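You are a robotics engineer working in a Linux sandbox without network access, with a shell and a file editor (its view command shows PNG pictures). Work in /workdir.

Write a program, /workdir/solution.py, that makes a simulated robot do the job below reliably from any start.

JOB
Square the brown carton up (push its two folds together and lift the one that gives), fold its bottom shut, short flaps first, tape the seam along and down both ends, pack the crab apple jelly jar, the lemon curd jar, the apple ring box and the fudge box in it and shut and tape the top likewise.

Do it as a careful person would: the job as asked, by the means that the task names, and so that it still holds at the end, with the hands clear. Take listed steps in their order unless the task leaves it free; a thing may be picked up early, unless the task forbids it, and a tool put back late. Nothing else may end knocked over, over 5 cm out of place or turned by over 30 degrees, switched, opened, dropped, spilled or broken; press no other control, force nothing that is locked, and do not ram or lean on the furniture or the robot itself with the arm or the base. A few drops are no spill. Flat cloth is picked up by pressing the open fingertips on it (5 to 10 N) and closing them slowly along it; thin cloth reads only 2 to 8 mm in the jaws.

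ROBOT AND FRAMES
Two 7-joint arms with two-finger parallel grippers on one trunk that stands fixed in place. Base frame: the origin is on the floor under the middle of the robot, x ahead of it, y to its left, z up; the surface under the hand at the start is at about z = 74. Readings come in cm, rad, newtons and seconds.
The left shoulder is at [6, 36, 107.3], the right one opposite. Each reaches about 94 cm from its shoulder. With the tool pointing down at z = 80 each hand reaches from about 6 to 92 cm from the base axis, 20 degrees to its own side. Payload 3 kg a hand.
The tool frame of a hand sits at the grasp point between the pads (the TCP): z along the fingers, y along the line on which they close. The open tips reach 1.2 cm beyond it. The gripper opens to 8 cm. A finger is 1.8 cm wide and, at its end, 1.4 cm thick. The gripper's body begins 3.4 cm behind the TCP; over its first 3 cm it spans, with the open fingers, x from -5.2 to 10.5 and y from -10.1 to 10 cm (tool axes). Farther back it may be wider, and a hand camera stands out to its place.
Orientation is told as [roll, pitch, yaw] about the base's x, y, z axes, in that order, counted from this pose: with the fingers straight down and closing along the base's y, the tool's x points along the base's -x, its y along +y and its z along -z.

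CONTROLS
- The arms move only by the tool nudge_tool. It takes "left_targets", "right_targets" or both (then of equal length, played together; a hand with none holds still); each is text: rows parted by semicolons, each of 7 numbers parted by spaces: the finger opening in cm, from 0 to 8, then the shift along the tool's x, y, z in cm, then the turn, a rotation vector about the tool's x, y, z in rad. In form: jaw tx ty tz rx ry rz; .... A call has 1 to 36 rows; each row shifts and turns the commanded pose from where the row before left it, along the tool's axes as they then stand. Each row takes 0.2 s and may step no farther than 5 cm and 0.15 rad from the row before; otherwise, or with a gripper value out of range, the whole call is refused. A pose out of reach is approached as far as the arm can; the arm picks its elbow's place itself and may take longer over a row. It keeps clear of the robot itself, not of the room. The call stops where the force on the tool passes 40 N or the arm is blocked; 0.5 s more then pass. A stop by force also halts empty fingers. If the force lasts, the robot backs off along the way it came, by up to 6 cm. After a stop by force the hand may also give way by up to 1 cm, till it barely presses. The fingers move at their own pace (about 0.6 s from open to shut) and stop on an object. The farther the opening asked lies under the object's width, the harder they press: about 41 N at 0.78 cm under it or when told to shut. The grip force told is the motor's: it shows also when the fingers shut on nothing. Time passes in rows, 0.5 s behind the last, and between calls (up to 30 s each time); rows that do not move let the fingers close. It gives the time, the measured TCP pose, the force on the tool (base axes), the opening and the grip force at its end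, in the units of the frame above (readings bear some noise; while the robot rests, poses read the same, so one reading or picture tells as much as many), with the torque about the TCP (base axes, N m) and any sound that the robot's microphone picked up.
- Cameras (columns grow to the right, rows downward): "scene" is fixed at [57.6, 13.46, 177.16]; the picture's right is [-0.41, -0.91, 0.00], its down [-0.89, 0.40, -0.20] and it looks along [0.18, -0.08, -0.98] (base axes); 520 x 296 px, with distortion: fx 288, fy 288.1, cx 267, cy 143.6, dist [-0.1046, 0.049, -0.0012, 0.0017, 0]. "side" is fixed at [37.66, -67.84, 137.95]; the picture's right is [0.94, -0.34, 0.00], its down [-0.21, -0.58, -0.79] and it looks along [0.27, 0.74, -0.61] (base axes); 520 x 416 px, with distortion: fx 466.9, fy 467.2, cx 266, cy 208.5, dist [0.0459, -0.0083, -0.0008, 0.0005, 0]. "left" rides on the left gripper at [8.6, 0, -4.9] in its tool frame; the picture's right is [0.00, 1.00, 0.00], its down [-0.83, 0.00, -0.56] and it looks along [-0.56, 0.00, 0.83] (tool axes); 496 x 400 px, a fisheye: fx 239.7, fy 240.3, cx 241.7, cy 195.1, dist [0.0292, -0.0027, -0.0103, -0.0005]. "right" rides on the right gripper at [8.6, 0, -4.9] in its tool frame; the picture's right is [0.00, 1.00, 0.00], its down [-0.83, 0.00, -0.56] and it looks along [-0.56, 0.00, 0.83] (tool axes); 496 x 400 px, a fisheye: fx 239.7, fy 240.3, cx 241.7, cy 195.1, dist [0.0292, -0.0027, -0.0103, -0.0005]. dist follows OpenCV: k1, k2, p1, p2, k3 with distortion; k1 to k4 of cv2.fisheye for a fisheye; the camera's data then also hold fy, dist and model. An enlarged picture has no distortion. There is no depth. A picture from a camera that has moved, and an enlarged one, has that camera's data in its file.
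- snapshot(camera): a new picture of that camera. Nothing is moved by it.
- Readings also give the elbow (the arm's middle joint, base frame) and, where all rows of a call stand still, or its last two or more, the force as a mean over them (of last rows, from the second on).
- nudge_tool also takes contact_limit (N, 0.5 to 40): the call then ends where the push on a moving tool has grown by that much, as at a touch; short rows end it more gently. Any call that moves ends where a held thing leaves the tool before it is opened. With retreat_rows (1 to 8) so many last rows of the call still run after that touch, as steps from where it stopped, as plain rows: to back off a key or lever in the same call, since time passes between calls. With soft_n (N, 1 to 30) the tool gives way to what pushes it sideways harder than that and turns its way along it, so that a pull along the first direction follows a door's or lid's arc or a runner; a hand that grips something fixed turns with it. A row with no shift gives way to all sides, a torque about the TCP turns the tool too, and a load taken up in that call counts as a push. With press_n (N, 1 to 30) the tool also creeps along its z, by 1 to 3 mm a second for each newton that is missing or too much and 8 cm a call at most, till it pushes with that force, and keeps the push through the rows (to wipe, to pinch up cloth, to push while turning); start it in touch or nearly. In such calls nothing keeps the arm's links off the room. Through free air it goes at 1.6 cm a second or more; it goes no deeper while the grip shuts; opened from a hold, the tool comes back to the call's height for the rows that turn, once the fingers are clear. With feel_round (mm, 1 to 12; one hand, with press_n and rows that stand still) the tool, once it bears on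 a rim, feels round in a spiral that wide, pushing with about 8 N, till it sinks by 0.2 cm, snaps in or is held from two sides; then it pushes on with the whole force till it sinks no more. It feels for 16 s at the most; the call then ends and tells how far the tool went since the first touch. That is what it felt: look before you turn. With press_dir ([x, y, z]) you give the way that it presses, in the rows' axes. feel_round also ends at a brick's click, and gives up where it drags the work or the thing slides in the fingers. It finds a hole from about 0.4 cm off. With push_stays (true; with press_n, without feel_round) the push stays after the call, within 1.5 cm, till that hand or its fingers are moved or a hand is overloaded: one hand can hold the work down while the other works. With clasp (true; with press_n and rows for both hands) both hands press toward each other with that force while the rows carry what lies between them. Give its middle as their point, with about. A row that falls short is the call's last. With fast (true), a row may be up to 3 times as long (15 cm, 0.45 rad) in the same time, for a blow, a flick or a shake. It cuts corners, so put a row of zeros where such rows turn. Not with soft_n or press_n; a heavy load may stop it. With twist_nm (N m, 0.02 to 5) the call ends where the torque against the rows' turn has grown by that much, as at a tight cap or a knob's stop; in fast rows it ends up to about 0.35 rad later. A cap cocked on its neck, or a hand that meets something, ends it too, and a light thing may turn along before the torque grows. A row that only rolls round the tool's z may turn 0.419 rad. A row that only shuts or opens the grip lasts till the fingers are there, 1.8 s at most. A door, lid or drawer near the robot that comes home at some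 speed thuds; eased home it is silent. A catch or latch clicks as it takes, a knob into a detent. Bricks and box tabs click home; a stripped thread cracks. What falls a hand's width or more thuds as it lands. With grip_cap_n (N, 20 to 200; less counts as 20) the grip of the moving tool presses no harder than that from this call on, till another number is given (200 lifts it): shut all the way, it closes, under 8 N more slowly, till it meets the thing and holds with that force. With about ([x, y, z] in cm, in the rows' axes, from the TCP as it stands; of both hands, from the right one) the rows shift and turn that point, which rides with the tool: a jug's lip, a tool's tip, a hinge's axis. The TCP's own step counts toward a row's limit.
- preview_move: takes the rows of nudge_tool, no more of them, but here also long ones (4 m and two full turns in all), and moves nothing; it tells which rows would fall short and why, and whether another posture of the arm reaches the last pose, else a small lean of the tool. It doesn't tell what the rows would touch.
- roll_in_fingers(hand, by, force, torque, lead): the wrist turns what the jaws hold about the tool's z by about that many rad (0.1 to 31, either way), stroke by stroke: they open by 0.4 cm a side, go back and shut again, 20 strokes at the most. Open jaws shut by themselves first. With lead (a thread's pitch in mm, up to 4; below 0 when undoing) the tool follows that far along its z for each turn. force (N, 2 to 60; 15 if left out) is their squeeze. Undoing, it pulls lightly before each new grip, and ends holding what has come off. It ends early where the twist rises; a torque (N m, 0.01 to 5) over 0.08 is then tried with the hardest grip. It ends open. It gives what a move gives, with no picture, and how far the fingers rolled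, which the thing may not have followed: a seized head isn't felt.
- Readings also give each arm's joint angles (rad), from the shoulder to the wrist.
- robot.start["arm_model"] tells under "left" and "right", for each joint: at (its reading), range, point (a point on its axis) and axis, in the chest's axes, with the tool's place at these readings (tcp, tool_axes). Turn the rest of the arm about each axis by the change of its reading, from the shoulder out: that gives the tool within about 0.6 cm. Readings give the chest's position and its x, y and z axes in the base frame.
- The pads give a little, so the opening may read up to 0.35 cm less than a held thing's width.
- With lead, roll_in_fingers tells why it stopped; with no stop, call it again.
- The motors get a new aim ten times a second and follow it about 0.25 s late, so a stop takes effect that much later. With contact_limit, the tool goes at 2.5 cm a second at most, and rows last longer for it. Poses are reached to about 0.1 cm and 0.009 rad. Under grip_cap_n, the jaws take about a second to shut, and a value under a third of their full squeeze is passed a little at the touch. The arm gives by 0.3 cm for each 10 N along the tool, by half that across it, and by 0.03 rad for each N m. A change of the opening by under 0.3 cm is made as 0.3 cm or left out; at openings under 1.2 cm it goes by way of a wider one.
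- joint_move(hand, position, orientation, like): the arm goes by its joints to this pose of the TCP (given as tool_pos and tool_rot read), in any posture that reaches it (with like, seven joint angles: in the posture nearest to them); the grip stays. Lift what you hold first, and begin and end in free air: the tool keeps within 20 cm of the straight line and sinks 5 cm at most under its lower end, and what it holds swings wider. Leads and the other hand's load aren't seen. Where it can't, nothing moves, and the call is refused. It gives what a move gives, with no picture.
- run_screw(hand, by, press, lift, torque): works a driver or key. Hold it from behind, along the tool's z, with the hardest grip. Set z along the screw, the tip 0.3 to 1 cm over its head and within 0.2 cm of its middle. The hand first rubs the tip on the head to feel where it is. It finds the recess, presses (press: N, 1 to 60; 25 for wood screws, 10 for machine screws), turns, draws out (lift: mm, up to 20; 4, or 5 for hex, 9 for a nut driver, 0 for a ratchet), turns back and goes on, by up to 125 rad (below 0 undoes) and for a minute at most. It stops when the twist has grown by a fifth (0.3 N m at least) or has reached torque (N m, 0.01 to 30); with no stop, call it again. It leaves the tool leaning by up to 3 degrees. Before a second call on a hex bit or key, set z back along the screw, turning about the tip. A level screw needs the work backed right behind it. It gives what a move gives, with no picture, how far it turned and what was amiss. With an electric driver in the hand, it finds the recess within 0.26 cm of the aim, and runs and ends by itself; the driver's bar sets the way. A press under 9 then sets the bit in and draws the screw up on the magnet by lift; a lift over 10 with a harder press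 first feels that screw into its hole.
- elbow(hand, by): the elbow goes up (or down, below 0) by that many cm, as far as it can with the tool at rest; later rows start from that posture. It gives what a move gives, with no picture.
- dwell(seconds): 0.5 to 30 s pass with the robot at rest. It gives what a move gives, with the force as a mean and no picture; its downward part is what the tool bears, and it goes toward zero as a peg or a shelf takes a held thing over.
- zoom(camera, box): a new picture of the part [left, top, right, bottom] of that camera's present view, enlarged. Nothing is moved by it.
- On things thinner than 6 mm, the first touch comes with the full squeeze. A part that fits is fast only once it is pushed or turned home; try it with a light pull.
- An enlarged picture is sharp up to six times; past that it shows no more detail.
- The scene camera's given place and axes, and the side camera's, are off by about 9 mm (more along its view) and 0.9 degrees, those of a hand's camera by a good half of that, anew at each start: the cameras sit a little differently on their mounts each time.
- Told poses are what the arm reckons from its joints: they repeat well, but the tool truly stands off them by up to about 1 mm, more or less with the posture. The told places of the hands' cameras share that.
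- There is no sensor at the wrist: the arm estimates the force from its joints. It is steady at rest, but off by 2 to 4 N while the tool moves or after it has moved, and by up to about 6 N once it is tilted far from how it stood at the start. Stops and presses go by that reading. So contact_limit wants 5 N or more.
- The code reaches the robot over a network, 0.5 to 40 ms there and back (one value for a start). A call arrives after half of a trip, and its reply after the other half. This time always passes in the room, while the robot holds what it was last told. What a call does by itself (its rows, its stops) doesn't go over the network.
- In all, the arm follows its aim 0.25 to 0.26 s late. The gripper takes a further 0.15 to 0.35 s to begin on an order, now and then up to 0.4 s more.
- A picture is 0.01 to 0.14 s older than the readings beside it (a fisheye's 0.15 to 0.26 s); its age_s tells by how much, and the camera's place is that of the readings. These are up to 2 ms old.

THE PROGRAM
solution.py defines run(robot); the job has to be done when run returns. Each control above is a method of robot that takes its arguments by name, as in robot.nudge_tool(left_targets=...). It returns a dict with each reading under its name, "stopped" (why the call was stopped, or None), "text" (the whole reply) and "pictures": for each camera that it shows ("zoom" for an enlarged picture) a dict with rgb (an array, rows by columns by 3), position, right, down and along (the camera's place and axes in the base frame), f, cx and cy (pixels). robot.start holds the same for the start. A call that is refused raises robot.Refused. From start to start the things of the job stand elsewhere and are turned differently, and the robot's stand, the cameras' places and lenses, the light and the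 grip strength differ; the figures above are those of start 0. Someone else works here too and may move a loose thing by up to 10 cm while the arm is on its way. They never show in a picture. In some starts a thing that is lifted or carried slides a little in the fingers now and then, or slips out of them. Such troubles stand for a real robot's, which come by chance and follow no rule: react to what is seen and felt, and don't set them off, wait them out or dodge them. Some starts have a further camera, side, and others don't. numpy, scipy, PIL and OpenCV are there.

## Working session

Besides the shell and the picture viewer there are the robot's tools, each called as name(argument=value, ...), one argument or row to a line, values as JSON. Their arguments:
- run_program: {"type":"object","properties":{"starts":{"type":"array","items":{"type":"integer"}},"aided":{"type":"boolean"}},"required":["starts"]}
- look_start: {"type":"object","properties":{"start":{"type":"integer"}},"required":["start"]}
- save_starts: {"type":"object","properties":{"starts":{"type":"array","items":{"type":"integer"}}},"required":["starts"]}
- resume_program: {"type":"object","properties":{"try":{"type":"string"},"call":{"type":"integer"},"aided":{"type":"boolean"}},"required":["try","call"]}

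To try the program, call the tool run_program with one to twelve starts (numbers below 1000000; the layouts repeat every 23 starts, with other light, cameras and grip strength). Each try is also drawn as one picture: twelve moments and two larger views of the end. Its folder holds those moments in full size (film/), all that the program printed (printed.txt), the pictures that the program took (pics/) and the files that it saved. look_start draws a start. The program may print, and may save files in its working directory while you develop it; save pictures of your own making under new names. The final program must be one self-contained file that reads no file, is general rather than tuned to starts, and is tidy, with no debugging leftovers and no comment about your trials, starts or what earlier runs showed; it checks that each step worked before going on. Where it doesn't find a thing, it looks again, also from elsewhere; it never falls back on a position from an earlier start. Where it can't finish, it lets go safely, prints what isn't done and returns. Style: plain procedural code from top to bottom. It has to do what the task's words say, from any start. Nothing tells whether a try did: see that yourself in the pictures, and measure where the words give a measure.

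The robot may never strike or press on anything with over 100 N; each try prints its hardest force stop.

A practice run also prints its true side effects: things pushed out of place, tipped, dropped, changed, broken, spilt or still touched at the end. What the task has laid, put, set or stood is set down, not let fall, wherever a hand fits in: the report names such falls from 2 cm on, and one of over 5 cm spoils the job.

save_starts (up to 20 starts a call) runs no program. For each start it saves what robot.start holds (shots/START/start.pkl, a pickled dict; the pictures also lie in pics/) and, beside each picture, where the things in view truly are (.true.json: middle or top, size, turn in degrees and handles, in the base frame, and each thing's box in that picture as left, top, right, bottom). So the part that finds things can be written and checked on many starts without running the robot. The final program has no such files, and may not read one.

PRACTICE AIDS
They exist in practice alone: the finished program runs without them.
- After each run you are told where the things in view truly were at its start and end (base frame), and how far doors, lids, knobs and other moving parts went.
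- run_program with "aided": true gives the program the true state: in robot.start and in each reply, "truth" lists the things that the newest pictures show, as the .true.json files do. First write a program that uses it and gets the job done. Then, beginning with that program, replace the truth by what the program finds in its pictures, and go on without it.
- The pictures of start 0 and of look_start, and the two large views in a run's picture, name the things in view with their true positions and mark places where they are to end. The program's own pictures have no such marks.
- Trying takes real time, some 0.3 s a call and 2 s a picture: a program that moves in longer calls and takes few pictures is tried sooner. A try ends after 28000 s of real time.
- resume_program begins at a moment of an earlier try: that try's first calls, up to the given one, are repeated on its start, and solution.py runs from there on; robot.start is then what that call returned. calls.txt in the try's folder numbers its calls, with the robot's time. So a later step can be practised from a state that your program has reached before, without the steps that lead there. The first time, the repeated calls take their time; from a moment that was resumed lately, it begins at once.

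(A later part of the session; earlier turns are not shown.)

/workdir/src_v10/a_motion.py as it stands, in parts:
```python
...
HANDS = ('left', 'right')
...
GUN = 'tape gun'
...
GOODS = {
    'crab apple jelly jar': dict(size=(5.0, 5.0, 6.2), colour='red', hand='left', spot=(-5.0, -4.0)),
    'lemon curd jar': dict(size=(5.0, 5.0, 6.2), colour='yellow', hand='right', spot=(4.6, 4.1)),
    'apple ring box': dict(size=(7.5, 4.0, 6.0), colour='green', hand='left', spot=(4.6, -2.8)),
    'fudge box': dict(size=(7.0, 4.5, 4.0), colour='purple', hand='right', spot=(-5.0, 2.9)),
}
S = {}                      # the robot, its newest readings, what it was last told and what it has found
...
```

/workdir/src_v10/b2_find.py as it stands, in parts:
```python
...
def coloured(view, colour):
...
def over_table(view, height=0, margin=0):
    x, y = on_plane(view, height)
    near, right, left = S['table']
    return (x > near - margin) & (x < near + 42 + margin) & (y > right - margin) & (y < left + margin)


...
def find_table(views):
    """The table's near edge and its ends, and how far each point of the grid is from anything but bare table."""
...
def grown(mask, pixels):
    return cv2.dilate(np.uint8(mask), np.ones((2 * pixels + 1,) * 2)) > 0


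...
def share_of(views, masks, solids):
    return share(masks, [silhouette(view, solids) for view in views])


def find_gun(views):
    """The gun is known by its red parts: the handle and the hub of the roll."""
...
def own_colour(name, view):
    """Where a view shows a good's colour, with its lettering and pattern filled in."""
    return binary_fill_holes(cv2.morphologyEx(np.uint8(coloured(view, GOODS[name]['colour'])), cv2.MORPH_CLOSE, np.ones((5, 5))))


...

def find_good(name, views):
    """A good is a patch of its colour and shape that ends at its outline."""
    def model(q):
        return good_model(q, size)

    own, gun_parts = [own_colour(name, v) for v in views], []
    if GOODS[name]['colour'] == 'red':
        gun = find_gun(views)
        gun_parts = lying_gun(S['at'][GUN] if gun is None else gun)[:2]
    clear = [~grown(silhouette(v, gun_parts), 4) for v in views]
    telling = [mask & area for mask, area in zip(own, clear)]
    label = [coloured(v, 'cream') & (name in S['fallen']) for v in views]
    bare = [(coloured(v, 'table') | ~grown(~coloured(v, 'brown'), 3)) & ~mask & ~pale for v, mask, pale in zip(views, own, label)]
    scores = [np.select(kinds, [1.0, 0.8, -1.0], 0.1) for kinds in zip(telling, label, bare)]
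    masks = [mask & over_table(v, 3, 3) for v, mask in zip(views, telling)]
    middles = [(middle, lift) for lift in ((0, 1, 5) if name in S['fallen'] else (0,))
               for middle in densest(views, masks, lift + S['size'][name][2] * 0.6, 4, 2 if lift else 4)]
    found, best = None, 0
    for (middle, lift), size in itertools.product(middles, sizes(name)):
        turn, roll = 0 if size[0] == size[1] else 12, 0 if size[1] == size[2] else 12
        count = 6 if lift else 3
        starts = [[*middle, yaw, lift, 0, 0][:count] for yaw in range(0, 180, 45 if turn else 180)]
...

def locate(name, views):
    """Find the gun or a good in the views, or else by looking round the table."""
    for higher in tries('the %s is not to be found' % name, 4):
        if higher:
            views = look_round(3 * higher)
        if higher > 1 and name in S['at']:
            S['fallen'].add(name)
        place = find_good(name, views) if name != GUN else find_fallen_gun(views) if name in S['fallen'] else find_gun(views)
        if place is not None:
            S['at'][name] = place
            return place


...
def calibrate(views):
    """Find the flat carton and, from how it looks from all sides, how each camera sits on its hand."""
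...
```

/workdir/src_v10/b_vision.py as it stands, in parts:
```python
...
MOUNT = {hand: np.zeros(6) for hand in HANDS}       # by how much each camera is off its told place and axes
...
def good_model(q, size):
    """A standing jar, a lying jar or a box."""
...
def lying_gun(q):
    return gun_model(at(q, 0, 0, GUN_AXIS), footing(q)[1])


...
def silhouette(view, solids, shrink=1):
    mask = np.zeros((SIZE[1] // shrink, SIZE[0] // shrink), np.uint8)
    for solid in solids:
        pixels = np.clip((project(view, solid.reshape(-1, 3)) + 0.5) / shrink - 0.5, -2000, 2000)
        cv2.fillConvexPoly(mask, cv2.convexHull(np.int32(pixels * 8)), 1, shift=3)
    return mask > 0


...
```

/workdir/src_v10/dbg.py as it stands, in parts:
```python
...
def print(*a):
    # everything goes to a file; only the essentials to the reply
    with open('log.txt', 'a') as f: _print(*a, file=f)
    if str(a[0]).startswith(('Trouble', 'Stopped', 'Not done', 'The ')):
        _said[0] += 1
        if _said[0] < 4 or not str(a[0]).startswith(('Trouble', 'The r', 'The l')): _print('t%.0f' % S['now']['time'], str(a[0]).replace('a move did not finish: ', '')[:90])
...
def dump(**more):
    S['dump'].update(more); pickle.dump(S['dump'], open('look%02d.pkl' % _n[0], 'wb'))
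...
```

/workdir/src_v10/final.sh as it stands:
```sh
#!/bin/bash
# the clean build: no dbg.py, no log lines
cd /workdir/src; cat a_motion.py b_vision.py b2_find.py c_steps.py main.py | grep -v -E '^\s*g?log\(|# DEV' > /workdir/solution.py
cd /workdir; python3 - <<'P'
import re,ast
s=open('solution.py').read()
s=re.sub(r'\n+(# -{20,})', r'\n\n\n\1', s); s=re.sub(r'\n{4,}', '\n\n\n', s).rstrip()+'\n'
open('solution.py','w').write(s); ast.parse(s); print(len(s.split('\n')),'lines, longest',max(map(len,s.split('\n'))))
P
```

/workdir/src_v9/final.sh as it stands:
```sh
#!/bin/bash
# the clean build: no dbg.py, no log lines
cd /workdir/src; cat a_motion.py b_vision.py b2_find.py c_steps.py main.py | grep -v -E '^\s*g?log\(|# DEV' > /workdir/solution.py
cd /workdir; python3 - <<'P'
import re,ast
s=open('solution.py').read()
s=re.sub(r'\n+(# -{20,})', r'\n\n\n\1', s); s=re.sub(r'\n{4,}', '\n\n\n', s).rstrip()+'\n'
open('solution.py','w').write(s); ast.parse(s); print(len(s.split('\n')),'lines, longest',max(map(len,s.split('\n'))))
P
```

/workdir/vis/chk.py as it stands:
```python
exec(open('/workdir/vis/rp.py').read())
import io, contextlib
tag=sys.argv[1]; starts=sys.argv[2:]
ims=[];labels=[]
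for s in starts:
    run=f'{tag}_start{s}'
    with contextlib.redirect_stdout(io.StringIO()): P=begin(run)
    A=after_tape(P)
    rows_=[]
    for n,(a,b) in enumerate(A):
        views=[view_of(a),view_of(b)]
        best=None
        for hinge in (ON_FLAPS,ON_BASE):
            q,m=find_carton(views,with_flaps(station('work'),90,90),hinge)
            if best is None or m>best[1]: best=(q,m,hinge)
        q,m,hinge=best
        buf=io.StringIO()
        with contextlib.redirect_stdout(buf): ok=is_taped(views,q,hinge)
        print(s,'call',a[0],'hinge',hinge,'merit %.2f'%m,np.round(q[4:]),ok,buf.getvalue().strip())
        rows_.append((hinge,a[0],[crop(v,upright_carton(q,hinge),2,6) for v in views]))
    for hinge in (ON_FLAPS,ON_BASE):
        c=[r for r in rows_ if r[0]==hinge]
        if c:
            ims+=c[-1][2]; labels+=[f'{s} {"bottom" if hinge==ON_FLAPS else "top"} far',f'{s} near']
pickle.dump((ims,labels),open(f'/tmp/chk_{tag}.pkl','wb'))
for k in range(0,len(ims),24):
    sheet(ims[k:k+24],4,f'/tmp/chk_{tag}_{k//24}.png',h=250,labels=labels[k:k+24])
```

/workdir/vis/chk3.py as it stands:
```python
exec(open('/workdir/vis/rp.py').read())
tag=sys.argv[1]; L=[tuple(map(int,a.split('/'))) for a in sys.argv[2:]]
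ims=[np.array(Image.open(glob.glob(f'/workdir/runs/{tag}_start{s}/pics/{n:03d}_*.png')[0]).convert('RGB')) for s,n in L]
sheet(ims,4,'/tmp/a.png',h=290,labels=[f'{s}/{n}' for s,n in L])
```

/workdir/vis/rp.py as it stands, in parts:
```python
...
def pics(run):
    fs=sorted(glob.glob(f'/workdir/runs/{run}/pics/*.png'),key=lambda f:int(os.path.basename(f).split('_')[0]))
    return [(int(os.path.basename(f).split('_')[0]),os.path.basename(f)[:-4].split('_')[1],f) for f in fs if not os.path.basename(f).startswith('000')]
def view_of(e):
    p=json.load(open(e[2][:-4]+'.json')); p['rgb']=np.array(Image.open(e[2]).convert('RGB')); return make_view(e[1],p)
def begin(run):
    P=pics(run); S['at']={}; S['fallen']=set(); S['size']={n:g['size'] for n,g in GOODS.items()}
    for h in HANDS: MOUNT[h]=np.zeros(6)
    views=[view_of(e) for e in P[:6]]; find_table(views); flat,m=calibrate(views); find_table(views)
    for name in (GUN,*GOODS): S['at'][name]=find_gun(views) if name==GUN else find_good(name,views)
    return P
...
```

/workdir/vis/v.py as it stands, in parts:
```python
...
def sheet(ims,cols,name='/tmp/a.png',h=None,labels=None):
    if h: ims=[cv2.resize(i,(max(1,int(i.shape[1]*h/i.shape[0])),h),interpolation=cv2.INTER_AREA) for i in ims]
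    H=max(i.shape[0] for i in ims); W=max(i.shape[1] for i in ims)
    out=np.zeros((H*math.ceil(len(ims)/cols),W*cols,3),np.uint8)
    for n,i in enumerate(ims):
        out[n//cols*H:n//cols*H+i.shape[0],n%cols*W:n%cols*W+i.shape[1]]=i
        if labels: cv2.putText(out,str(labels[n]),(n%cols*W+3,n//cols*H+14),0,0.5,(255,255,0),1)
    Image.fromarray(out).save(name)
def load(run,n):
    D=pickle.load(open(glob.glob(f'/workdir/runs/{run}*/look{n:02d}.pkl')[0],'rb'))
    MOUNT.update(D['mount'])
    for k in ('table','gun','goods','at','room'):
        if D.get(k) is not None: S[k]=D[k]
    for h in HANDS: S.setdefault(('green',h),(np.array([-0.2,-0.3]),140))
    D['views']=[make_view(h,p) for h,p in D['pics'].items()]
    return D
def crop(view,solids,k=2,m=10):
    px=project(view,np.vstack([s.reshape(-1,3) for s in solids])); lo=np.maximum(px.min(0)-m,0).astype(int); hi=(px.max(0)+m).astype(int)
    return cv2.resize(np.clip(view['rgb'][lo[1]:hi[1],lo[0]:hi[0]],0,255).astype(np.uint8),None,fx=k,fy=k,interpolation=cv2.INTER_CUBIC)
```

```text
truly, at the start (base frame, cm): crab apple jelly jar middle [62.6, 26.8, 77.1], turned -55.0 degrees; brown carton inside top [66.0, 7.0, 81.8], turned -95.0 degrees; lemon curd jar middle [72.3, -21.7, 77.1], turned -8.0 degrees; apple ring box middle [72.0, 23.1, 77.0], turned 6.0 degrees; fudge box middle [85.0, -29.5, 76.0], turned 177.0 degrees; brown carton right bottom flap middle [60.5, -10.6, 74.4], turned to -0.0 degrees (shut 90.0, open 0.0); brown carton back bottom flap middle [60.4, -7.6, 75.1], turned to 0.0 degrees (shut 90.0, open 0.0); brown carton right wall middle [68.7, -11.4, 74.4], turned to 2.0 degrees (shut 90.0, open 0.0); brown carton left bottom flap middle [62.3, 10.3, 74.8], turned to 0.0 degrees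 (shut 90.0, open 0.0); brown carton back wall middle [69.0, -8.3, 75.1], turned to 178.0 degrees (shut 90.0, open 0.0); brown carton front bottom flap middle [61.6, 7.3, 74.2], turned to 0.0 degrees (shut 90.0, open 0.0); brown carton left wall middle [70.5, 9.6, 74.8], turned to 2.0 degrees (shut 90.0, open 0.0); red tape gun middle [71.9, 43.2, 76.9], turned -4.0 degrees; brown carton right top flap middle [76.9, -12.0, 74.4], turned to -0.0 degrees (shut 90.0, open 0.0); brown carton back top flap middle [77.6, -9.1, 75.1], turned to 0.0 degrees (shut 90.0, open 0.0); brown carton left top flap middle [78.7, 8.9, 74.8], turned to 0.0 degrees (shut 90.0, open 0.0)
truly, at the end (base frame, cm): brown carton middle [75.1, -14.6, 79.0], turned -91.0 degrees; crab apple jelly jar middle [71.2, -19.8, 77.8], turned -28.0 degrees; brown carton inside top [67.4, -14.4, 74.8], turned -91.0 degrees; lemon curd jar middle [63.4, -9.9, 77.8], turned 151.0 degrees; apple ring box middle [70.3, -10.0, 77.7], turned -1.0 degrees; fudge box middle [64.5, -19.7, 76.7], turned -1.0 degrees; brown carton right top flap middle [67.1, -21.6, 83.4], turned to 89.7 degrees (shut 90.0, open 0.0); brown carton back top flap middle [63.6, -15.0, 83.8], turned to 90.0 degrees (shut 90.0, open 0.0); brown carton right wall middle [67.2, -25.4, 79.0], turned to 87.5 degrees (shut 90.0, open 0.0); brown carton front top flap middle [71.3, -14.5, 83.8], turned to 90.0 degrees (shut 90.0, open 0.0); brown carton back wall middle [59.7, -14.9, 79.0], turned to 92.5 degrees (shut 90.0, open 0.0); brown carton left top flap middle [67.7, -7.9, 83.4], turned to 89.7 degrees (shut 90.0, open 0.0); brown carton right bottom flap middle [67.1, -21.6, 74.5], turned to 89.7 degrees (shut 90.0, open 0.0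); brown carton back bottom flap middle [63.6, -15.0, 74.2], turned to 90.0 degrees (shut 90.0, open 0.0); red tape gun middle [73.2, 43.2, 76.9], turned -2.0 degrees; brown carton front bottom flap middle [71.3, -14.5, 74.2], turned to 90.0 degrees (shut 90.0, open 0.0)
truly, parts that move: brown carton right bottom flap turns from 90 (shut) to 0 (open) degrees: -0 at the start, -0 to 116.3 on the way, 89.7 at the end; brown carton back bottom flap turns from 90 (shut) to 0 (open) degrees: 0 at the start, -1.5 to 90.3 on the way, 90 at the end; brown carton right wall turns from 90 (shut) to 0 (open) degrees: 2 at the start, 2 to 135 on the way, 87.5 at the end; brown carton left bottom flap turns from 90 (shut) to 0 (open) degrees: 0 at the start, 0 to 116.1 on the way, 89.7 at the end; brown carton back wall turns from 90 (shut) to 0 (open) degrees: 178 at the start, 45 to 178 on the way, 92.5 at the end; brown carton front bottom flap turns from 90 (shut) to 0 (open) degrees: 0 at the start, -4.4 to 90.4 on the way, 90 at the end; brown carton left wall turns from 90 (shut) to 0 (open) degrees: 2 at the start, 2 to 135 on the way, 87.5 at the end; brown carton right top flap turns from 90 (shut) to 0 (open) degrees: -0 at the start, -124.5 to 102.7 on the way, 89.7 at the end
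Trouble: a move did not finish: stopped in row 3 (right hand): the held thing left the tool; the commanded pose is now the measured one
Trouble: a move did not finish: stopped in row 1 (right hand): the held thing left the tool; the commanded pose is now the measured one
Trouble: a move did not finish: stopped in row 8 (right hand): the held thing left the tool; the commanded pose is now the measured one
Trouble: a move did not finish: stopped in row 14 (left hand): the held thing left the tool; the commanded pose is now the measured one
The carton is packed and taped.

start 275: the program ran to its end; ended at 1110 s after 504 calls; force stops 0; side effects: none; picture: runs/110_start275/film.png
truly, at the start (base frame, cm): crab apple jelly jar middle [57.2, 34.7, 77.1], turned 160.0 degrees; brown carton inside top [68.6, 14.8, 81.8], turned -99.0 degrees; lemon curd jar middle [72.6, -26.6, 77.1], turned 94.0 degrees; apple ring box middle [82.2, 33.9, 77.0], turned -105.0 degrees; fudge box middle [71.4, -16.0, 76.0], turned 156.0 degrees; brown carton right bottom flap middle [61.7, -2.4, 74.4], turned to -0.0 degrees (shut 90.0, open 0.0); brown carton back bottom flap middle [61.8, 0.7, 75.1], turned to 0.0 degrees (shut 90.0, open 0.0); brown carton right wall middle [69.9, -3.7, 74.4], turned to 2.0 degrees (shut 90.0, open 0.0); brown carton back wall middle [70.4, -0.7, 75.1], turned to 178.0 degrees (shut 90.0, open 0.0); brown carton left bottom flap middle [65.1, 18.4, 74.8], turned to 0.0 degrees (shut 90.0, open 0.0); brown carton front bottom flap middle [64.2, 15.5, 74.2], turned to 0.0 degrees (shut 90.0, open 0.0); brown carton right top flap middle [78.0, -5.0, 74.4], turned to -0.0 degrees (shut 90.0, open 0.0); brown carton back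 top flap middle [78.9, -2.1, 75.1], turned to 0.0 degrees (shut 90.0, open 0.0); brown carton left wall middle [73.2, 17.1, 74.8], turned to 2.0 degrees (shut 90.0, open 0.0); brown carton left top flap middle [81.3, 15.8, 74.8], turned to 0.0 degrees (shut 90.0, open 0.0); brown carton front top flap middle [81.3, 12.7, 74.2], turned to 0.0 degrees (shut 90.0, open 0.0)
truly, at the end (base frame, cm): brown carton middle [72.6, -6.8, 79.0], turned -141.0 degrees; crab apple jelly jar middle [66.4, -7.3, 77.8], turned 130.0 degrees; brown carton inside top [67.8, -0.9, 74.8], turned -141.0 degrees; lemon curd jar middle [68.4, 5.1, 77.8], turned -151.0 degrees; apple ring box middle [72.9, -0.5, 77.7], turned 129.0 degrees; fudge box middle [61.4, -1.9, 76.7], turned -51.0 degrees; brown carton right top flap middle [62.1, -5.3, 83.4], turned to 89.7 degrees (shut 90.0, open 0.0); brown carton right wall middle [59.3, -7.8, 79.0], turned to 87.5 degrees (shut 90.0, open 0.0); brown carton back top flap middle [64.9, 1.8, 83.8], turned to 89.9 degrees (shut 90.0, open 0.0); brown carton front top flap middle [70.2, -3.9, 83.8], turned to 90.0 degrees (shut 90.0, open 0.0); brown carton back wall middle [62.5, 4.7, 79.0], turned to 92.5 degrees (shut 90.0, open 0.0); brown carton left top flap middle [73.0, 3.2, 83.4], turned to 89.7 degrees (shut 90.0, open 0.0); brown carton right bottom flap middle [62.1, -5.3, 74.5], turned to 89.7 degrees (shut 90.0, open 0.0); brown carton left wall middle [75.9, 5.7, 79.0], turned to 87.5 degrees (shut 90.0, open 0.0); brown carton back bottom flap middle [64.9, 1.8, 74.2], turned to 90.0 degrees (shut 90.0, open 0.0); brown carton front bottom flap middle [70.2, -3.9, 74.2], turned to 90.0 degrees (shut 90.0, open 0.0)
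truly, parts that move: brown carton right bottom flap turns from 90 (shut) to 0 (open) degrees: -0 at the start, -0 to 115 on the way, 89.7 at the end; brown carton back bottom flap turns from 90 (shut) to 0 (open) degrees: 0 at the start, -1.5 to 90.3 on the way, 90 at the end; brown carton right wall turns from 90 (shut) to 0 (open) degrees: 2 at the start, 2 to 135 on the way, 87.5 at the end; brown carton back wall turns from 90 (shut) to 0 (open) degrees: 178 at the start, 45 to 178 on the way, 92.5 at the end; brown carton left bottom flap turns from 90 (shut) to 0 (open) degrees: 0 at the start, 0 to 114.4 on the way, 89.7 at the end; brown carton front bottom flap turns from 90 (shut) to 0 (open) degrees: 0 at the start, -2.5 to 90.4 on the way, 90 at the end; brown carton right top flap turns from 90 (shut) to 0 (open) degrees: -0 at the start, -123.8 to 104.5 on the way, 89.7 at the end; brown carton back top flap turns from 90 (shut) to 0 (open) degrees: 0 at the start, -126.6 to 90.3 on the way, 89.9 at the end
Trouble: the fudge box is not between the fingers
Trouble: a move did not finish: stopped in row 28 (left hand): the held thing left the tool; the commanded pose is now the measured one
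The carton is packed and taped.

start 276: the program ran to its end; ended at 1080 s after 480 calls; force stops 0; side effects: none; picture: runs/110_start276/film.png
truly, at the start (base frame, cm): brown carton middle [73.0, 12.5, 74.2], turned -90.0 degrees; crab apple jelly jar middle [55.9, 22.4, 77.1], turned -130.0 degrees; brown carton inside top [68.8, 12.5, 81.8], turned -90.0 degrees; lemon curd jar middle [70.3, -16.9, 77.1], turned 107.0 degrees; apple ring box middle [77.2, 29.0, 77.0], turned -180.0 degrees; fudge box middle [67.6, -27.2, 76.0], turned -27.0 degrees; brown carton right bottom flap middle [64.8, -5.5, 74.4], turned to -0.0 degrees (shut 90.0, open 0.0); brown carton back bottom flap middle [64.4, -2.5, 75.1], turned to 0.0 degrees (shut 90.0, open 0.0); brown carton left bottom flap middle [64.8, 15.5, 74.8], turned to 0.0 degrees (shut 90.0, open 0.0); brown carton front bottom flap middle [64.4, 12.5, 74.2], turned to 0.0 degrees (shut 90.0, open 0.0); brown carton right wall middle [73.0, -5.5, 74.4], turned to 2.0 degrees (shut 90.0, open 0.0); brown carton back wall middle [73.0, -2.5, 75.1], turned to 178.0 degrees (shut 90.0, open 0.0); brown carton left wall middle [73.0, 15.5, 74.8], turned to 2.0 degrees (shut 90.0, open 0.0); red tape gun middle [72.9, 43.8, 76.9], turned 0.0 degrees; brown carton right top flap middle [81.2, -5.5, 74.4], turned to -0.0 degrees (shut 90.0, open 0.0); brown carton left top flap middle [81.2, 15.5, 74.8], turned to 0.0 degrees (shut 90.0, open 0.0)
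truly, at the end (base frame, cm): brown carton middle [74.0, -6.1, 79.0], turned -140.0 degrees; crab apple jelly jar middle [67.4, -6.8, 77.8], turned -147.0 degrees; brown carton inside top [69.0, -0.3, 74.8], turned -140.0 degrees; lemon curd jar middle [69.9, 5.7, 77.8], turned -148.0 degrees; apple ring box middle [74.0, 0.4, 77.7], turned 130.0 degrees; fudge box middle [62.9, -1.7, 76.7], turned 130.0 degrees; brown carton right top flap middle [63.4, -4.8, 83.4], turned to 89.7 degrees (shut 90.0, open 0.0); brown carton right wall middle [60.6, -7.4, 79.0], turned to 87.5 degrees (shut 90.0, open 0.0); brown carton back top flap middle [66.0, 2.2, 83.8], turned to 90.0 degrees (shut 90.0, open 0.0); brown carton back wall middle [63.5, 5.1, 79.0], turned to 92.5 degrees (shut 90.0, open 0.0); red tape gun middle [72.7, 44.0, 76.9], turned 2.0 degrees; brown carton front top flap middle [71.5, -3.2, 83.8], turned to 90.0 degrees (shut 90.0, open 0.0); brown carton left top flap middle [74.1, 3.8, 83.4], turned to 89.7 degrees (shut 90.0, open 0.0); brown carton right bottom flap middle [63.4, -4.8, 74.5], turned to 89.7 degrees (shut 90.0, open 0.0); brown carton left wall middle [76.9, 6.4, 79.0], turned to 87.5 degrees (shut 90.0, open 0.0); brown carton back bottom flap middle [66.0, 2.2, 74.2], turned to 90.0 degrees (shut 90.0, open 0.0)
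truly, parts that move: brown carton right bottom flap turns from 90 (shut) to 0 (open) degrees: -0 at the start, -0 to 118.3 on the way, 89.7 at the end; brown carton back bottom flap turns from 90 (shut) to 0 (open) degrees: 0 at the start, -1.5 to 90.3 on the way, 90 at the end; brown carton left bottom flap turns from 90 (shut) to 0 (open) degrees: 0 at the start, 0 to 112.5 on the way, 89.7 at the end; brown carton front bottom flap turns from 90 (shut) to 0 (open) degrees: 0 at the start, -0.8 to 90.3 on the way, 90 at the end; brown carton right wall turns from 90 (shut) to 0 (open) degrees: 2 at the start, 2 to 135 on the way, 87.5 at the end; brown carton back wall turns from 90 (shut) to 0 (open) degrees: 178 at the start, 45 to 178 on the way, 92.5 at the end; brown carton left wall turns from 90 (shut) to 0 (open) degrees: 2 at the start, 2 to 135 on the way, 87.5 at the end; brown carton right top flap turns from 90 (shut) to 0 (open) degrees: -0 at the start, -123.9 to 103.5 on the way, 89.7 at the end
Trouble: a hand met something on its way
The carton is packed and taped.
```

```bash
cd /workdir; cmp solution.py solution_v10.py && cmp solution.py runs/110_start276/solution.py && echo same; cd vis; python3 chk.py 110 1093 266 267 268 269 270 271 272 273 274 275 276 2>&1 | sed 's/ call / /;s/ merit//'; ls /tmp/chk_110*; for s in 267 268 274 275; do echo -n "== $s "; ls ../runs/110_start$s/pics/*.png | xargs -n1 basename | sed 's/.png//;s/_left/L/;s/_right/R/' | sort -n | grep -v '^0[01]' | tr '\n' ' '; echo; done
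```

```text
same
1093 251 hinge 17.05 0.56 [90. 87. 90. 88.] True tape 0.78 [0.24 0.94]
1093 512 hinge 9.8 0.60 [90. 90. 90. 92.] True tape 0.76 [0.22 0.86]
266 255 hinge 17.05 0.62 [89. 88. 90. 87.] True tape 0.73 [0.2  0.85]
266 517 hinge 9.8 0.64 [89. 89. 90. 90.] True tape 0.77 [0.2  0.68]
267 252 hinge 17.05 0.60 [89. 87. 90. 86.] True tape 0.73 [0.22 0.81]
267 547 hinge 9.8 0.66 [89. 88. 90. 89.] True tape 0.76 [0.27 0.67]
Traceback (most recent last):
  File "/workdir/vis/chk.py", line 7, in <module>
    with contextlib.redirect_stdout(io.StringIO()): P=begin(run)
                                                      ~~~~~^^^^^
  File "<string>", line 12, in begin
  File "sol", line 732, in find_good
  File "sol", line 454, in lying_gun
  File "sol", line 106, in at
TypeError: 'NoneType' object is not subscriptable
== 267 033R 048R 063L 078L 079R 089L 090R 108L 109R 127L 128R 143L 144R 156L 157R 176L 177R 185L 190L 200L 211R 221L 247L 252L 253R 262L 263R 280L 281R 295L 296R 310L 311R 316L 329L 332L 333R 338R 341R 354R 357L 358R 363L 375L 378L 379R 384L 387L 390L 394L 406L 409L 410R 416R 428R 431L 432R 444L 445R 456L 457R 474L 475R 482L 487L 497L 506R 516L 541L 547L 548R 
== 268 023L 024R 027L 028R 032L 033R 037L 038R 041L 042R 046R 061L 076R 091L 106L 107R 117L 118R 136L 137R 155L 156R 171L 172R 184L 185R 204L 205R 213L 218L 228L 239R 248L 275L 279L 280R 289L 290R 307L 308R 321L 322R 337L 338R 343L 356L 359L 360R 365R 378R 381L 382R 387L 400L 403L 404R 409R 421R 425L 426R 431R 434R 437R 440R 453R 456L 457R 468L 469R 480L 481R 498L 499R 507L 512L 521L 532R 542L 567L 572L 573R 
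== 274 033L 049R 064R 079L 080R 090L 091R 109L 110R 128L 129R 144L 145R 158L 159R 178L 179R 187L 192L 202L 211R 220L 247L 252L 253R 262L 263R 280L 281R 295L 296R 310L 311R 316L 329L 332L 333R 339R 351R 354L 355R 361L 373L 376L 377R 383R 395R 398L 399R 405R 408R 411R 414R 426R 429L 430R 436R 439R 442R 445R 457R 461L 462R 467R 470R 473R 476R 489R 492L 493R 504L 505R 516L 517R 534L 535R 542L 548L 557L 567R 576L 601L 605L 608L 611L 612R 615L 616R 619L 620R 624L 627L 630L 633L 634R 645L 646R 651L 654L 657L 660L 661R 677L 680L 683L 686L 687R 703L 707L 710L 716L 721L 722R 
== 275 033R 048L 063L 064R 074L 075R 093L 094R 111L 112R 127L 128R 141L 142R 161L 162R 170L 175L 185L 196R 206L 232L 238L 239R 247L 248R 265L 266R 280L 281R 295L 296R 301L 314L 317L 318R 324R 336R 339L 340R 346L 358L 362L 363R 368R 379R 382L 383R 389R 392R 395R 398R 411R 414L 415R 426L 427R 438L 439R 457L 458R 465L 470L 479L 490R 500L 525L 528L 531L 537L 549L 554L 555R ls: cannot access '/tmp/chk_110*': No such file or directory
```

```bash
cd /workdir/vis && sed -i 's/^    for name in (GUN,\*GOODS): S\[.at.\]\[name\]=.*$//' rp.py && sed -i 's/^def begin(run):/def begin(run):\n    for k in [k for k in S if isinstance(k,tuple)]: del S[k]/' rp.py && python3 chk.py 110 1093 266 267 268 269 270 271 272 273 274 275 276 2>&1 | sed 's/ call / /;s/ merit//;s/hinge //' | tail -n +7; ls /tmp/chk_110*; sed -n '/^def survey/,/^def leaning/p' ../src/c_steps.py; cat > g268.py <<'E'
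exec(open('/workdir/vis/rp.py').read())
P=pics('110_start268'); print([p[0] for p in P[:20]])
for h in HANDS: MOUNT[h]=np.zeros(6)
for k in (0,6):
    views=[view_of(e) for e in P[k:k+6]]; find_table(views); flat,m=calibrate(views); find_table(views)
    print(flat,round(m,2),np.round(S['table']),MOUNT['left'],MOUNT['right'],find_gun(views))
sheet([np.array(Image.open(e[2]).convert('RGB')) for e in P[:6]],3,'/tmp/a.png',h=300)
E
python3 g268.py
```

```text
268 279 17.05 0.60 [89. 87. 90. 87.] True tape 0.74 [0.23 0.91]
268 572 9.8 0.63 [89. 88. 90. 89.] True tape 0.76 [0.26 0.7 ]
269 244 17.05 0.63 [89. 87. 90. 87.] True tape 0.74 [0.17 0.87]
269 514 9.8 0.66 [89. 88. 90. 89.] True tape 0.75 [0.15 0.68]
270 261 17.05 0.57 [89. 87. 90. 87.] True tape 0.76 [0.19 0.9 ]
270 532 9.8 0.63 [89. 89. 90. 91.] True tape 0.76 [0.2  0.81]
271 261 17.05 0.61 [89. 88. 90. 87.] True tape 0.75 [0.22 0.9 ]
271 530 9.8 0.64 [89. 88. 90. 90.] True tape 0.7 [0.23 0.69]
272 278 17.05 0.58 [89. 88. 90. 87.] True tape 0.73 [0.22 0.9 ]
272 547 9.8 0.64 [90. 88. 90. 90.] True tape 0.75 [0.24 0.7 ]
273 261 17.05 0.56 [89. 87. 90. 86.] True tape 0.74 [0.18 0.87]
273 560 9.8 0.63 [89. 88. 90. 89.] True tape 0.72 [0.19 0.68]
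274 252 17.05 0.59 [89. 87. 90. 86.] True tape 0.75 [0.2  0.89]
275 238 17.05 0.60 [89. 88. 90. 88.] True tape 0.75 [0.22 0.91]
276 241 17.05 0.61 [89. 88. 90. 87.] True tape 0.73 [0.19 0.85]
276 531 9.8 0.65 [89. 88. 90. 89.] True tape 0.74 [0.18 0.68]
/tmp/chk_110.pkl
/tmp/chk_110_0.png
/tmp/chk_110_1.png
def survey():
    """Find the table and all that is on it. Gives the flat carton."""
    for higher in tries('the flat carton is not to be found'):
        views = look_round(3 * higher)
        find_table(views)
        flat, merit = calibrate(views)
        if merit > 0.3:
            find_table(views)
            for name in (GUN, *GOODS):
                locate(name, views)
            return flat


def leaning(yaw, lean):
[4, 5, 9, 10, 13, 14, 18, 19, 23, 24, 27, 28, 32, 33, 37, 38, 41, 42, 46, 61]
[67.66 -2.38 91.09  2.  ] 0.58 [ 54. -68.  68.] [ 0.11 -0.25 -0.34  0.78 -0.31 -0.43] [ 0.13 -0.02 -0.25  0.35  0.35  0.09] [61.75 41.36 -8.5 ]
[67.68 -2.38 91.15  2.  ] 0.57 [ 53. -68.  68.] [ 0.07 -0.17 -0.36  0.71 -0.36 -0.37] [ 0.1  -0.   -0.23  0.38  0.27  0.17] [61.76 41.3  -8.11]
```

View /tmp/a.png

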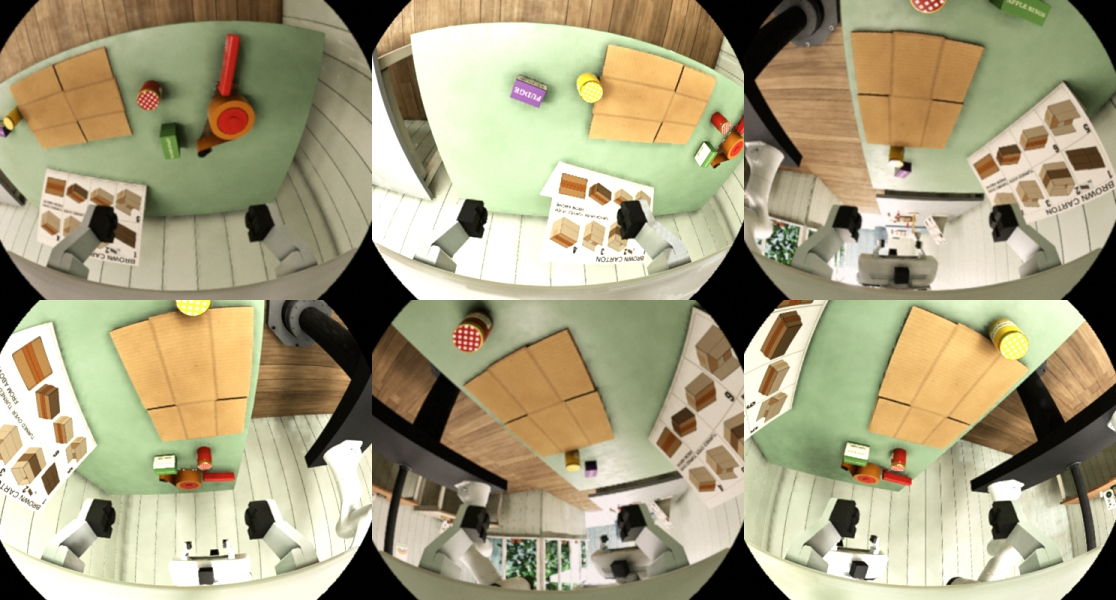

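```bash
cd /workdir/vis && cat > g268.py <<'E'
exec(open('/workdir/vis/rp.py').read())
P=pics('110_start268')
for h in HANDS: MOUNT[h]=np.zeros(6)
S['at']={}
for k in (0,6,12):
    views=[view_of(e) for e in P[k:k+6]]
    if not k: find_table(views); flat,m=calibrate(views); find_table(views); S['at'][GUN]=find_gun(views); V=views
    for n in GOODS:
        S['shares']=[]; p=find_good(n,views)
        print(k,n[:5],None if p is None else np.round(p,1),max(S['shares'],key=lambda r:r[5])[:7])
ims=[]
for v in V[1::2]:
    s=good_model([65.3,-22.9,0],(5,5,6.2)); w=dict(v); w['rgb']=np.where(own_colour('lemon curd jar',v)[...,None],[255,0,255],np.where(coloured(v,'table')[...,None],[0,90,0],v['rgb']))
    ims+=[crop(v,s,3,14),crop(w,s,3,14)]
sheet([i for i in ims if i.size],6,'/tmp/a.png',h=200)
E
python3 g268.py
```

```text
0 crab  [67.3 23.8  0. ] [67.33, 23.77, 0.46, 0.0, 0.0, 10979.25, 0.82]
0 lemon [ 65.4 -23.   -0. ] [65.39, -23.04, 0.64, 0.03, 0.0, 13114.47, 0.71]
0 apple None [81.11, 26.47, 0.54, 0.26, 0.0, 5504.18, 0.78]
0 fudge [ 68.  -36.2  74.4] [68.04, -36.25, 0.44, 0.09, 0.0, 2758.91, 0.7]
6 crab  [67.3 23.8  0. ] [67.34, 23.77, 0.49, 0.02, 0.0, 10437.05, 0.81]
6 lemon [ 65.4 -23.1  -0. ] [65.38, -23.08, 0.61, 0.02, 0.0, 11884.37, 0.72]
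6 apple None [81.16, 26.43, 0.61, 0.21, 0.0, 9712.19, 0.77]
6 fudge [ 68.  -36.2  75. ] [68.02, -36.22, 0.43, 0.09, 0.0, 2345.61, 0.69]
12 crab  [67.4 23.7  0. ] [67.35, 23.74, 0.37, 0.02, 0.0, 7048.01, 0.83]
12 lemon [ 65.3 -23.1  -0. ] [65.35, -23.09, 0.57, 0.02, 0.0, 9312.75, 0.73]
12 apple [81.1 26.4  0.4] [81.13, 26.42, 0.66, 0.18, 0.0, 12102.41, 0.78]
12 fudge [ 67.9 -36.3  76.1] [67.94, -36.3, 0.43, 0.07, 0.0, 2265.26, 0.7]
```

View /tmp/a.png

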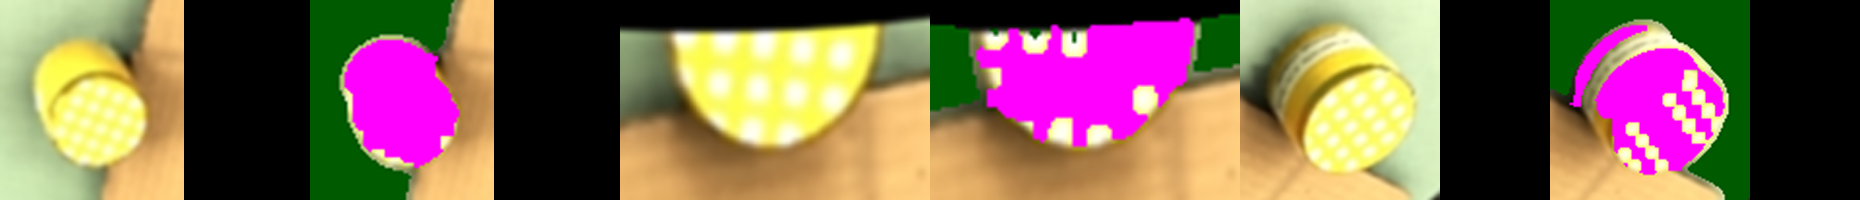

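```bash
cd /workdir/vis && cat > g268b.py <<'E'
exec(open('/workdir/vis/rp.py').read())
P=pics('110_start268')
for h in HANDS: MOUNT[h]=np.zeros(6)
V=[view_of(e) for e in P[:6]]; find_table(V); calibrate(V); find_table(V)
s=good_model([81.11,26.47,1],(7.5,4,6)); ims=[]; ims2=[]
for v in V:
    ins=silhouette(v,s)
    if ins.sum()<30: continue
    own=own_colour('apple ring box',v); bare=coloured(v,'table')&~own
    b=bare&ins
    print(v['hand'],ins.sum(),b.sum(),'light',np.percentile(v['light'][b],[10,50,90]).round() if b.any() else '','table light',round(float(S['green',v['hand']][1])),'red/blue',*[np.median(v[k][b]).round(2) for k in('red','blue') if b.any()])
    w=dict(v); w['rgb']=np.where(own[...,None],[255,0,255],np.where(bare[...,None],[0,60,200],v['rgb']))
    ims.append(crop(v,s,3,8)); ims2.append(crop(w,s,3,8))
sheet(ims+ims2,len(ims),'/tmp/a.png',h=130)
E
python3 g268b.py
```

```text
left 1694 70 light [ 74.  88. 139.] table light 165 red/blue -0.08 -0.14
right 3140 1493 light [145. 255. 256.] table light 198 red/blue 0.11 0.19
left 2425 135 light [ 83. 168. 179.] table light 165 red/blue -0.04 -0.15
right 1408 473 light [108. 218. 255.] table light 198 red/blue 0.06 0.07
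right 1752 543 light [104. 234. 256.] table light 198 red/blue 0.09 0.13
```

View /tmp/a.png

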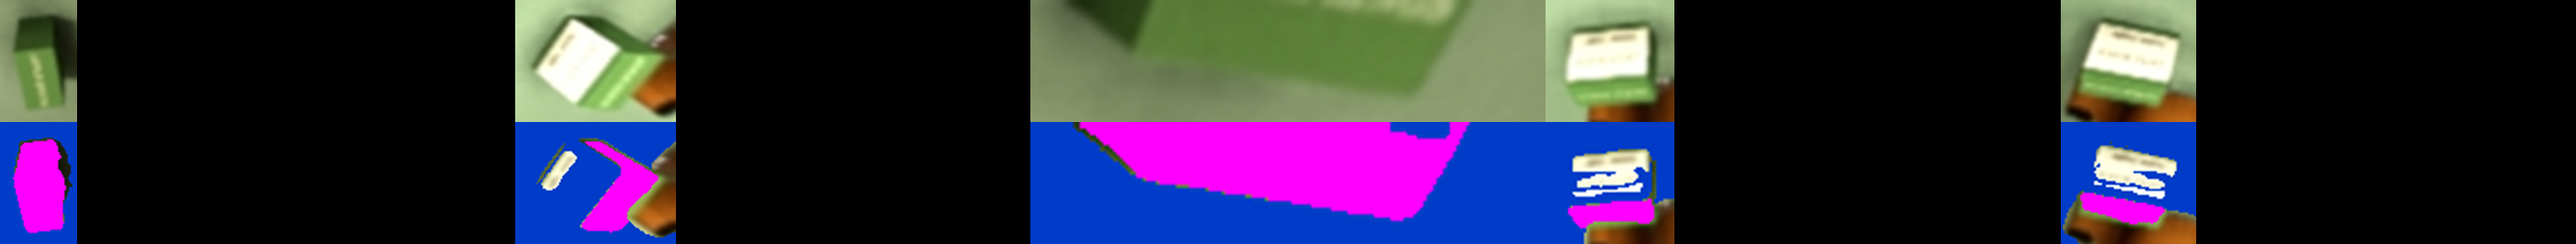

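```bash
cd /workdir
cd vis && cat > sv.py <<'E'
exec(open('/workdir/vis/rp.py').read())
from multiprocessing import Pool
def one(run):
    for k in [k for k in S if isinstance(k,tuple)]: del S[k]
    P=pics(run)
    for h in HANDS: MOUNT[h]=np.zeros(6)
    V=[view_of(e) for e in P[:6]]; find_table(V); flat,m=calibrate(V); find_table(V); g=find_gun(V); S['at']={GUN:g}
    red=[coloured(v,'red')&over_table(v,4) for v in V]
    row=dict(flat=m,gun=min(share_of(V,red,[p]) for p in lying_gun(g)[:2]))
    for n in GOODS:
        S['shares']=[]; p=find_good(n,V); b=max(S['shares'],key=lambda r:r[5])
        row[n]=[b[0],b[1],b[2]-b[4],b[3],p is not None]
    return run,row
runs=[os.path.basename(d) for t in ('097','098','103','109','110') for d in sorted(glob.glob(f'/workdir/runs/{t}_start*')) if not d.endswith('103_start264')]
with Pool(2) as p: R=dict(p.map(one,runs))
pickle.dump(R,open(sys.argv[1],'wb'))
print(len(R),'flat',np.round(np.percentile([r['flat'] for r in R.values()],[0,50]),2),'gun',np.round(np.percentile([r['gun'] for r in R.values()],[0,50]),2))
for n in GOODS:
    a=np.array([r[n] for r in R.values()],float)
    print(n[:5],'own lowest',np.sort(a[:,2])[:4],'bare highest',np.sort(a[:,3])[::-1][:6],'missed',int((a[:,4]==0).sum()))
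E
python3 sv.py /tmp/sv0.pkl; cd ..; python3 - <<'E'
p='src/b2_find.py'; s=open(p).read()
old="""    bare = [(coloured(v, 'table') | ~grown(~coloured(v, 'brown'), 3)) & ~mask & ~pale for v, mask, pale in zip(views, own, label)]
"""
new="""    bare = [(coloured(v, 'table') & (v['light'] < 230) | ~grown(~coloured(v, 'brown'), 3)) & ~mask & ~pale
            for v, mask, pale in zip(views, own, label)]
"""
assert old in s; open(p,'w').write(s.replace(old,new))
E
cd vis; python3 sv.py /tmp/sv1.pkl; python3 - <<'E'
import pickle,numpy as np
a,b=[pickle.load(open(f'/tmp/sv{k}.pkl','rb')) for k in (0,1)]
print('largest change of place',max(np.hypot(a[r][n][0]-b[r][n][0],a[r][n][1]-b[r][n][1]) for r in a for n in a[r] if n not in('flat','gun')))
E
```

```text
51 flat [0.51 0.59] gun [0.62 0.7 ]
crab  own lowest [0.31 0.35 0.35 0.35] bare highest [0.03 0.02 0.01 0.01 0.01 0.01] missed 0
lemon own lowest [0.47 0.49 0.53 0.57] bare highest [0.07 0.06 0.05 0.05 0.04 0.04] missed 0
apple own lowest [0.29 0.3  0.47 0.47] bare highest [0.26 0.11 0.1  0.1  0.09 0.09] missed 1
fudge own lowest [0.41 0.43 0.44 0.44] bare highest [0.12 0.12 0.11 0.11 0.11 0.11] missed 0
51 flat [0.51 0.59] gun [0.62 0.7 ]
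crab  own lowest [0.31 0.35 0.35 0.35] bare highest [0.03 0.01 0.01 0.01 0.01 0.01] missed 0
lemon own lowest [0.47 0.49 0.53 0.57] bare highest [0.05 0.04 0.04 0.04 0.03 0.03] missed 0
apple own lowest [0.29 0.3  0.47 0.47] bare highest [0.11 0.1  0.1  0.09 0.09 0.09] missed 0
fudge own lowest [0.41 0.43 0.44 0.44] bare highest [0.12 0.12 0.11 0.11 0.11 0.1 ] missed 0
largest change of place 0.05656854249493264
```

```bash
cd /workdir/vis && cat > reg3.py <<'E'
exec(open('/workdir/vis/rp.py').read())
from multiprocessing import Pool
new=find_good
ns=dict(globals()); t=open('/workdir/src_v10/b2_find.py').read(); exec(t[t.index('def find_good'):t.index('def locate')],ns); oldf=ns['find_good']
# three-view looks at a slipped good in the clean runs: (run, good, first picture)
cases=[('110_start267','apple ring box',384),('110_start268','fudge box',431),('110_start274','fudge box',405),('110_start274','fudge box',436),
       ('110_start274','fudge box',467),('110_start275','fudge box',389),('103_start260','lemon curd jar',85),('103_start258','lemon curd jar',44)]
def one(c):
    run,name,n=c; P=begin(run); S['at'][GUN]=np.array([60,40,0.]); S['fallen'].add(name)
    V=[view_of(e) for e in [e for e in P if e[0]>=n][:3]]; out=[]
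    for f in (oldf,new):
        S['size'][name]=GOODS[name]['size']; p=f(name,V); out.append(None if p is None else np.round(p[:3],1).tolist())
    return run[-3:],name[:5],n,*out
with Pool(2) as p:
    for r in p.map(one,cases): print(*r)
E
python3 reg3.py 2>&1 | tail -9; python3 chk3.py 110 274/721 274/722 275/554 275/555 274/405 274/436 274/467 274/492 274/608 267/384 267/431 268/431; cd ..; bash src/final.sh; diff solution_v10.py solution.py; cp solution.py solution_v11.py; rm -rf src_v11; cp -r src src_v11
```

```text
267 apple 384 [76.4, 52.1, -12.1] [76.4, 52.1, -12.1]
268 fudge 431 [78.2, -50.3, -0.4] [78.2, -50.3, -0.4]
274 fudge 405 [60.9, -59.9, 0.9] [60.9, -59.9, 0.9]
274 fudge 436 [60.9, -60.1, 2.6] [60.9, -60.1, 2.6]
274 fudge 467 [60.8, -55.7, 12.2] [60.8, -55.7, 12.2]
275 fudge 389 [79.2, -51.9, 1.2] [79.2, -51.9, 1.2]
260 lemon 85 [84.0, -28.1, 0.0] [84.0, -28.1, 0.0]
258 lemon 44 [57.1, -39.3, -0.0] [57.1, -39.3, -0.0]
1687 lines, longest 135
735c735,736
<     bare = [(coloured(v, 'table') | ~grown(~coloured(v, 'brown'), 3)) & ~mask & ~pale for v, mask, pale in zip(views, own, label)]
---
>     bare = [(coloured(v, 'table') & (v['light'] < 230) | ~grown(~coloured(v, 'brown'), 3)) & ~mask & ~pale
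>             for v, mask, pale in zip(views, own, label)]
```

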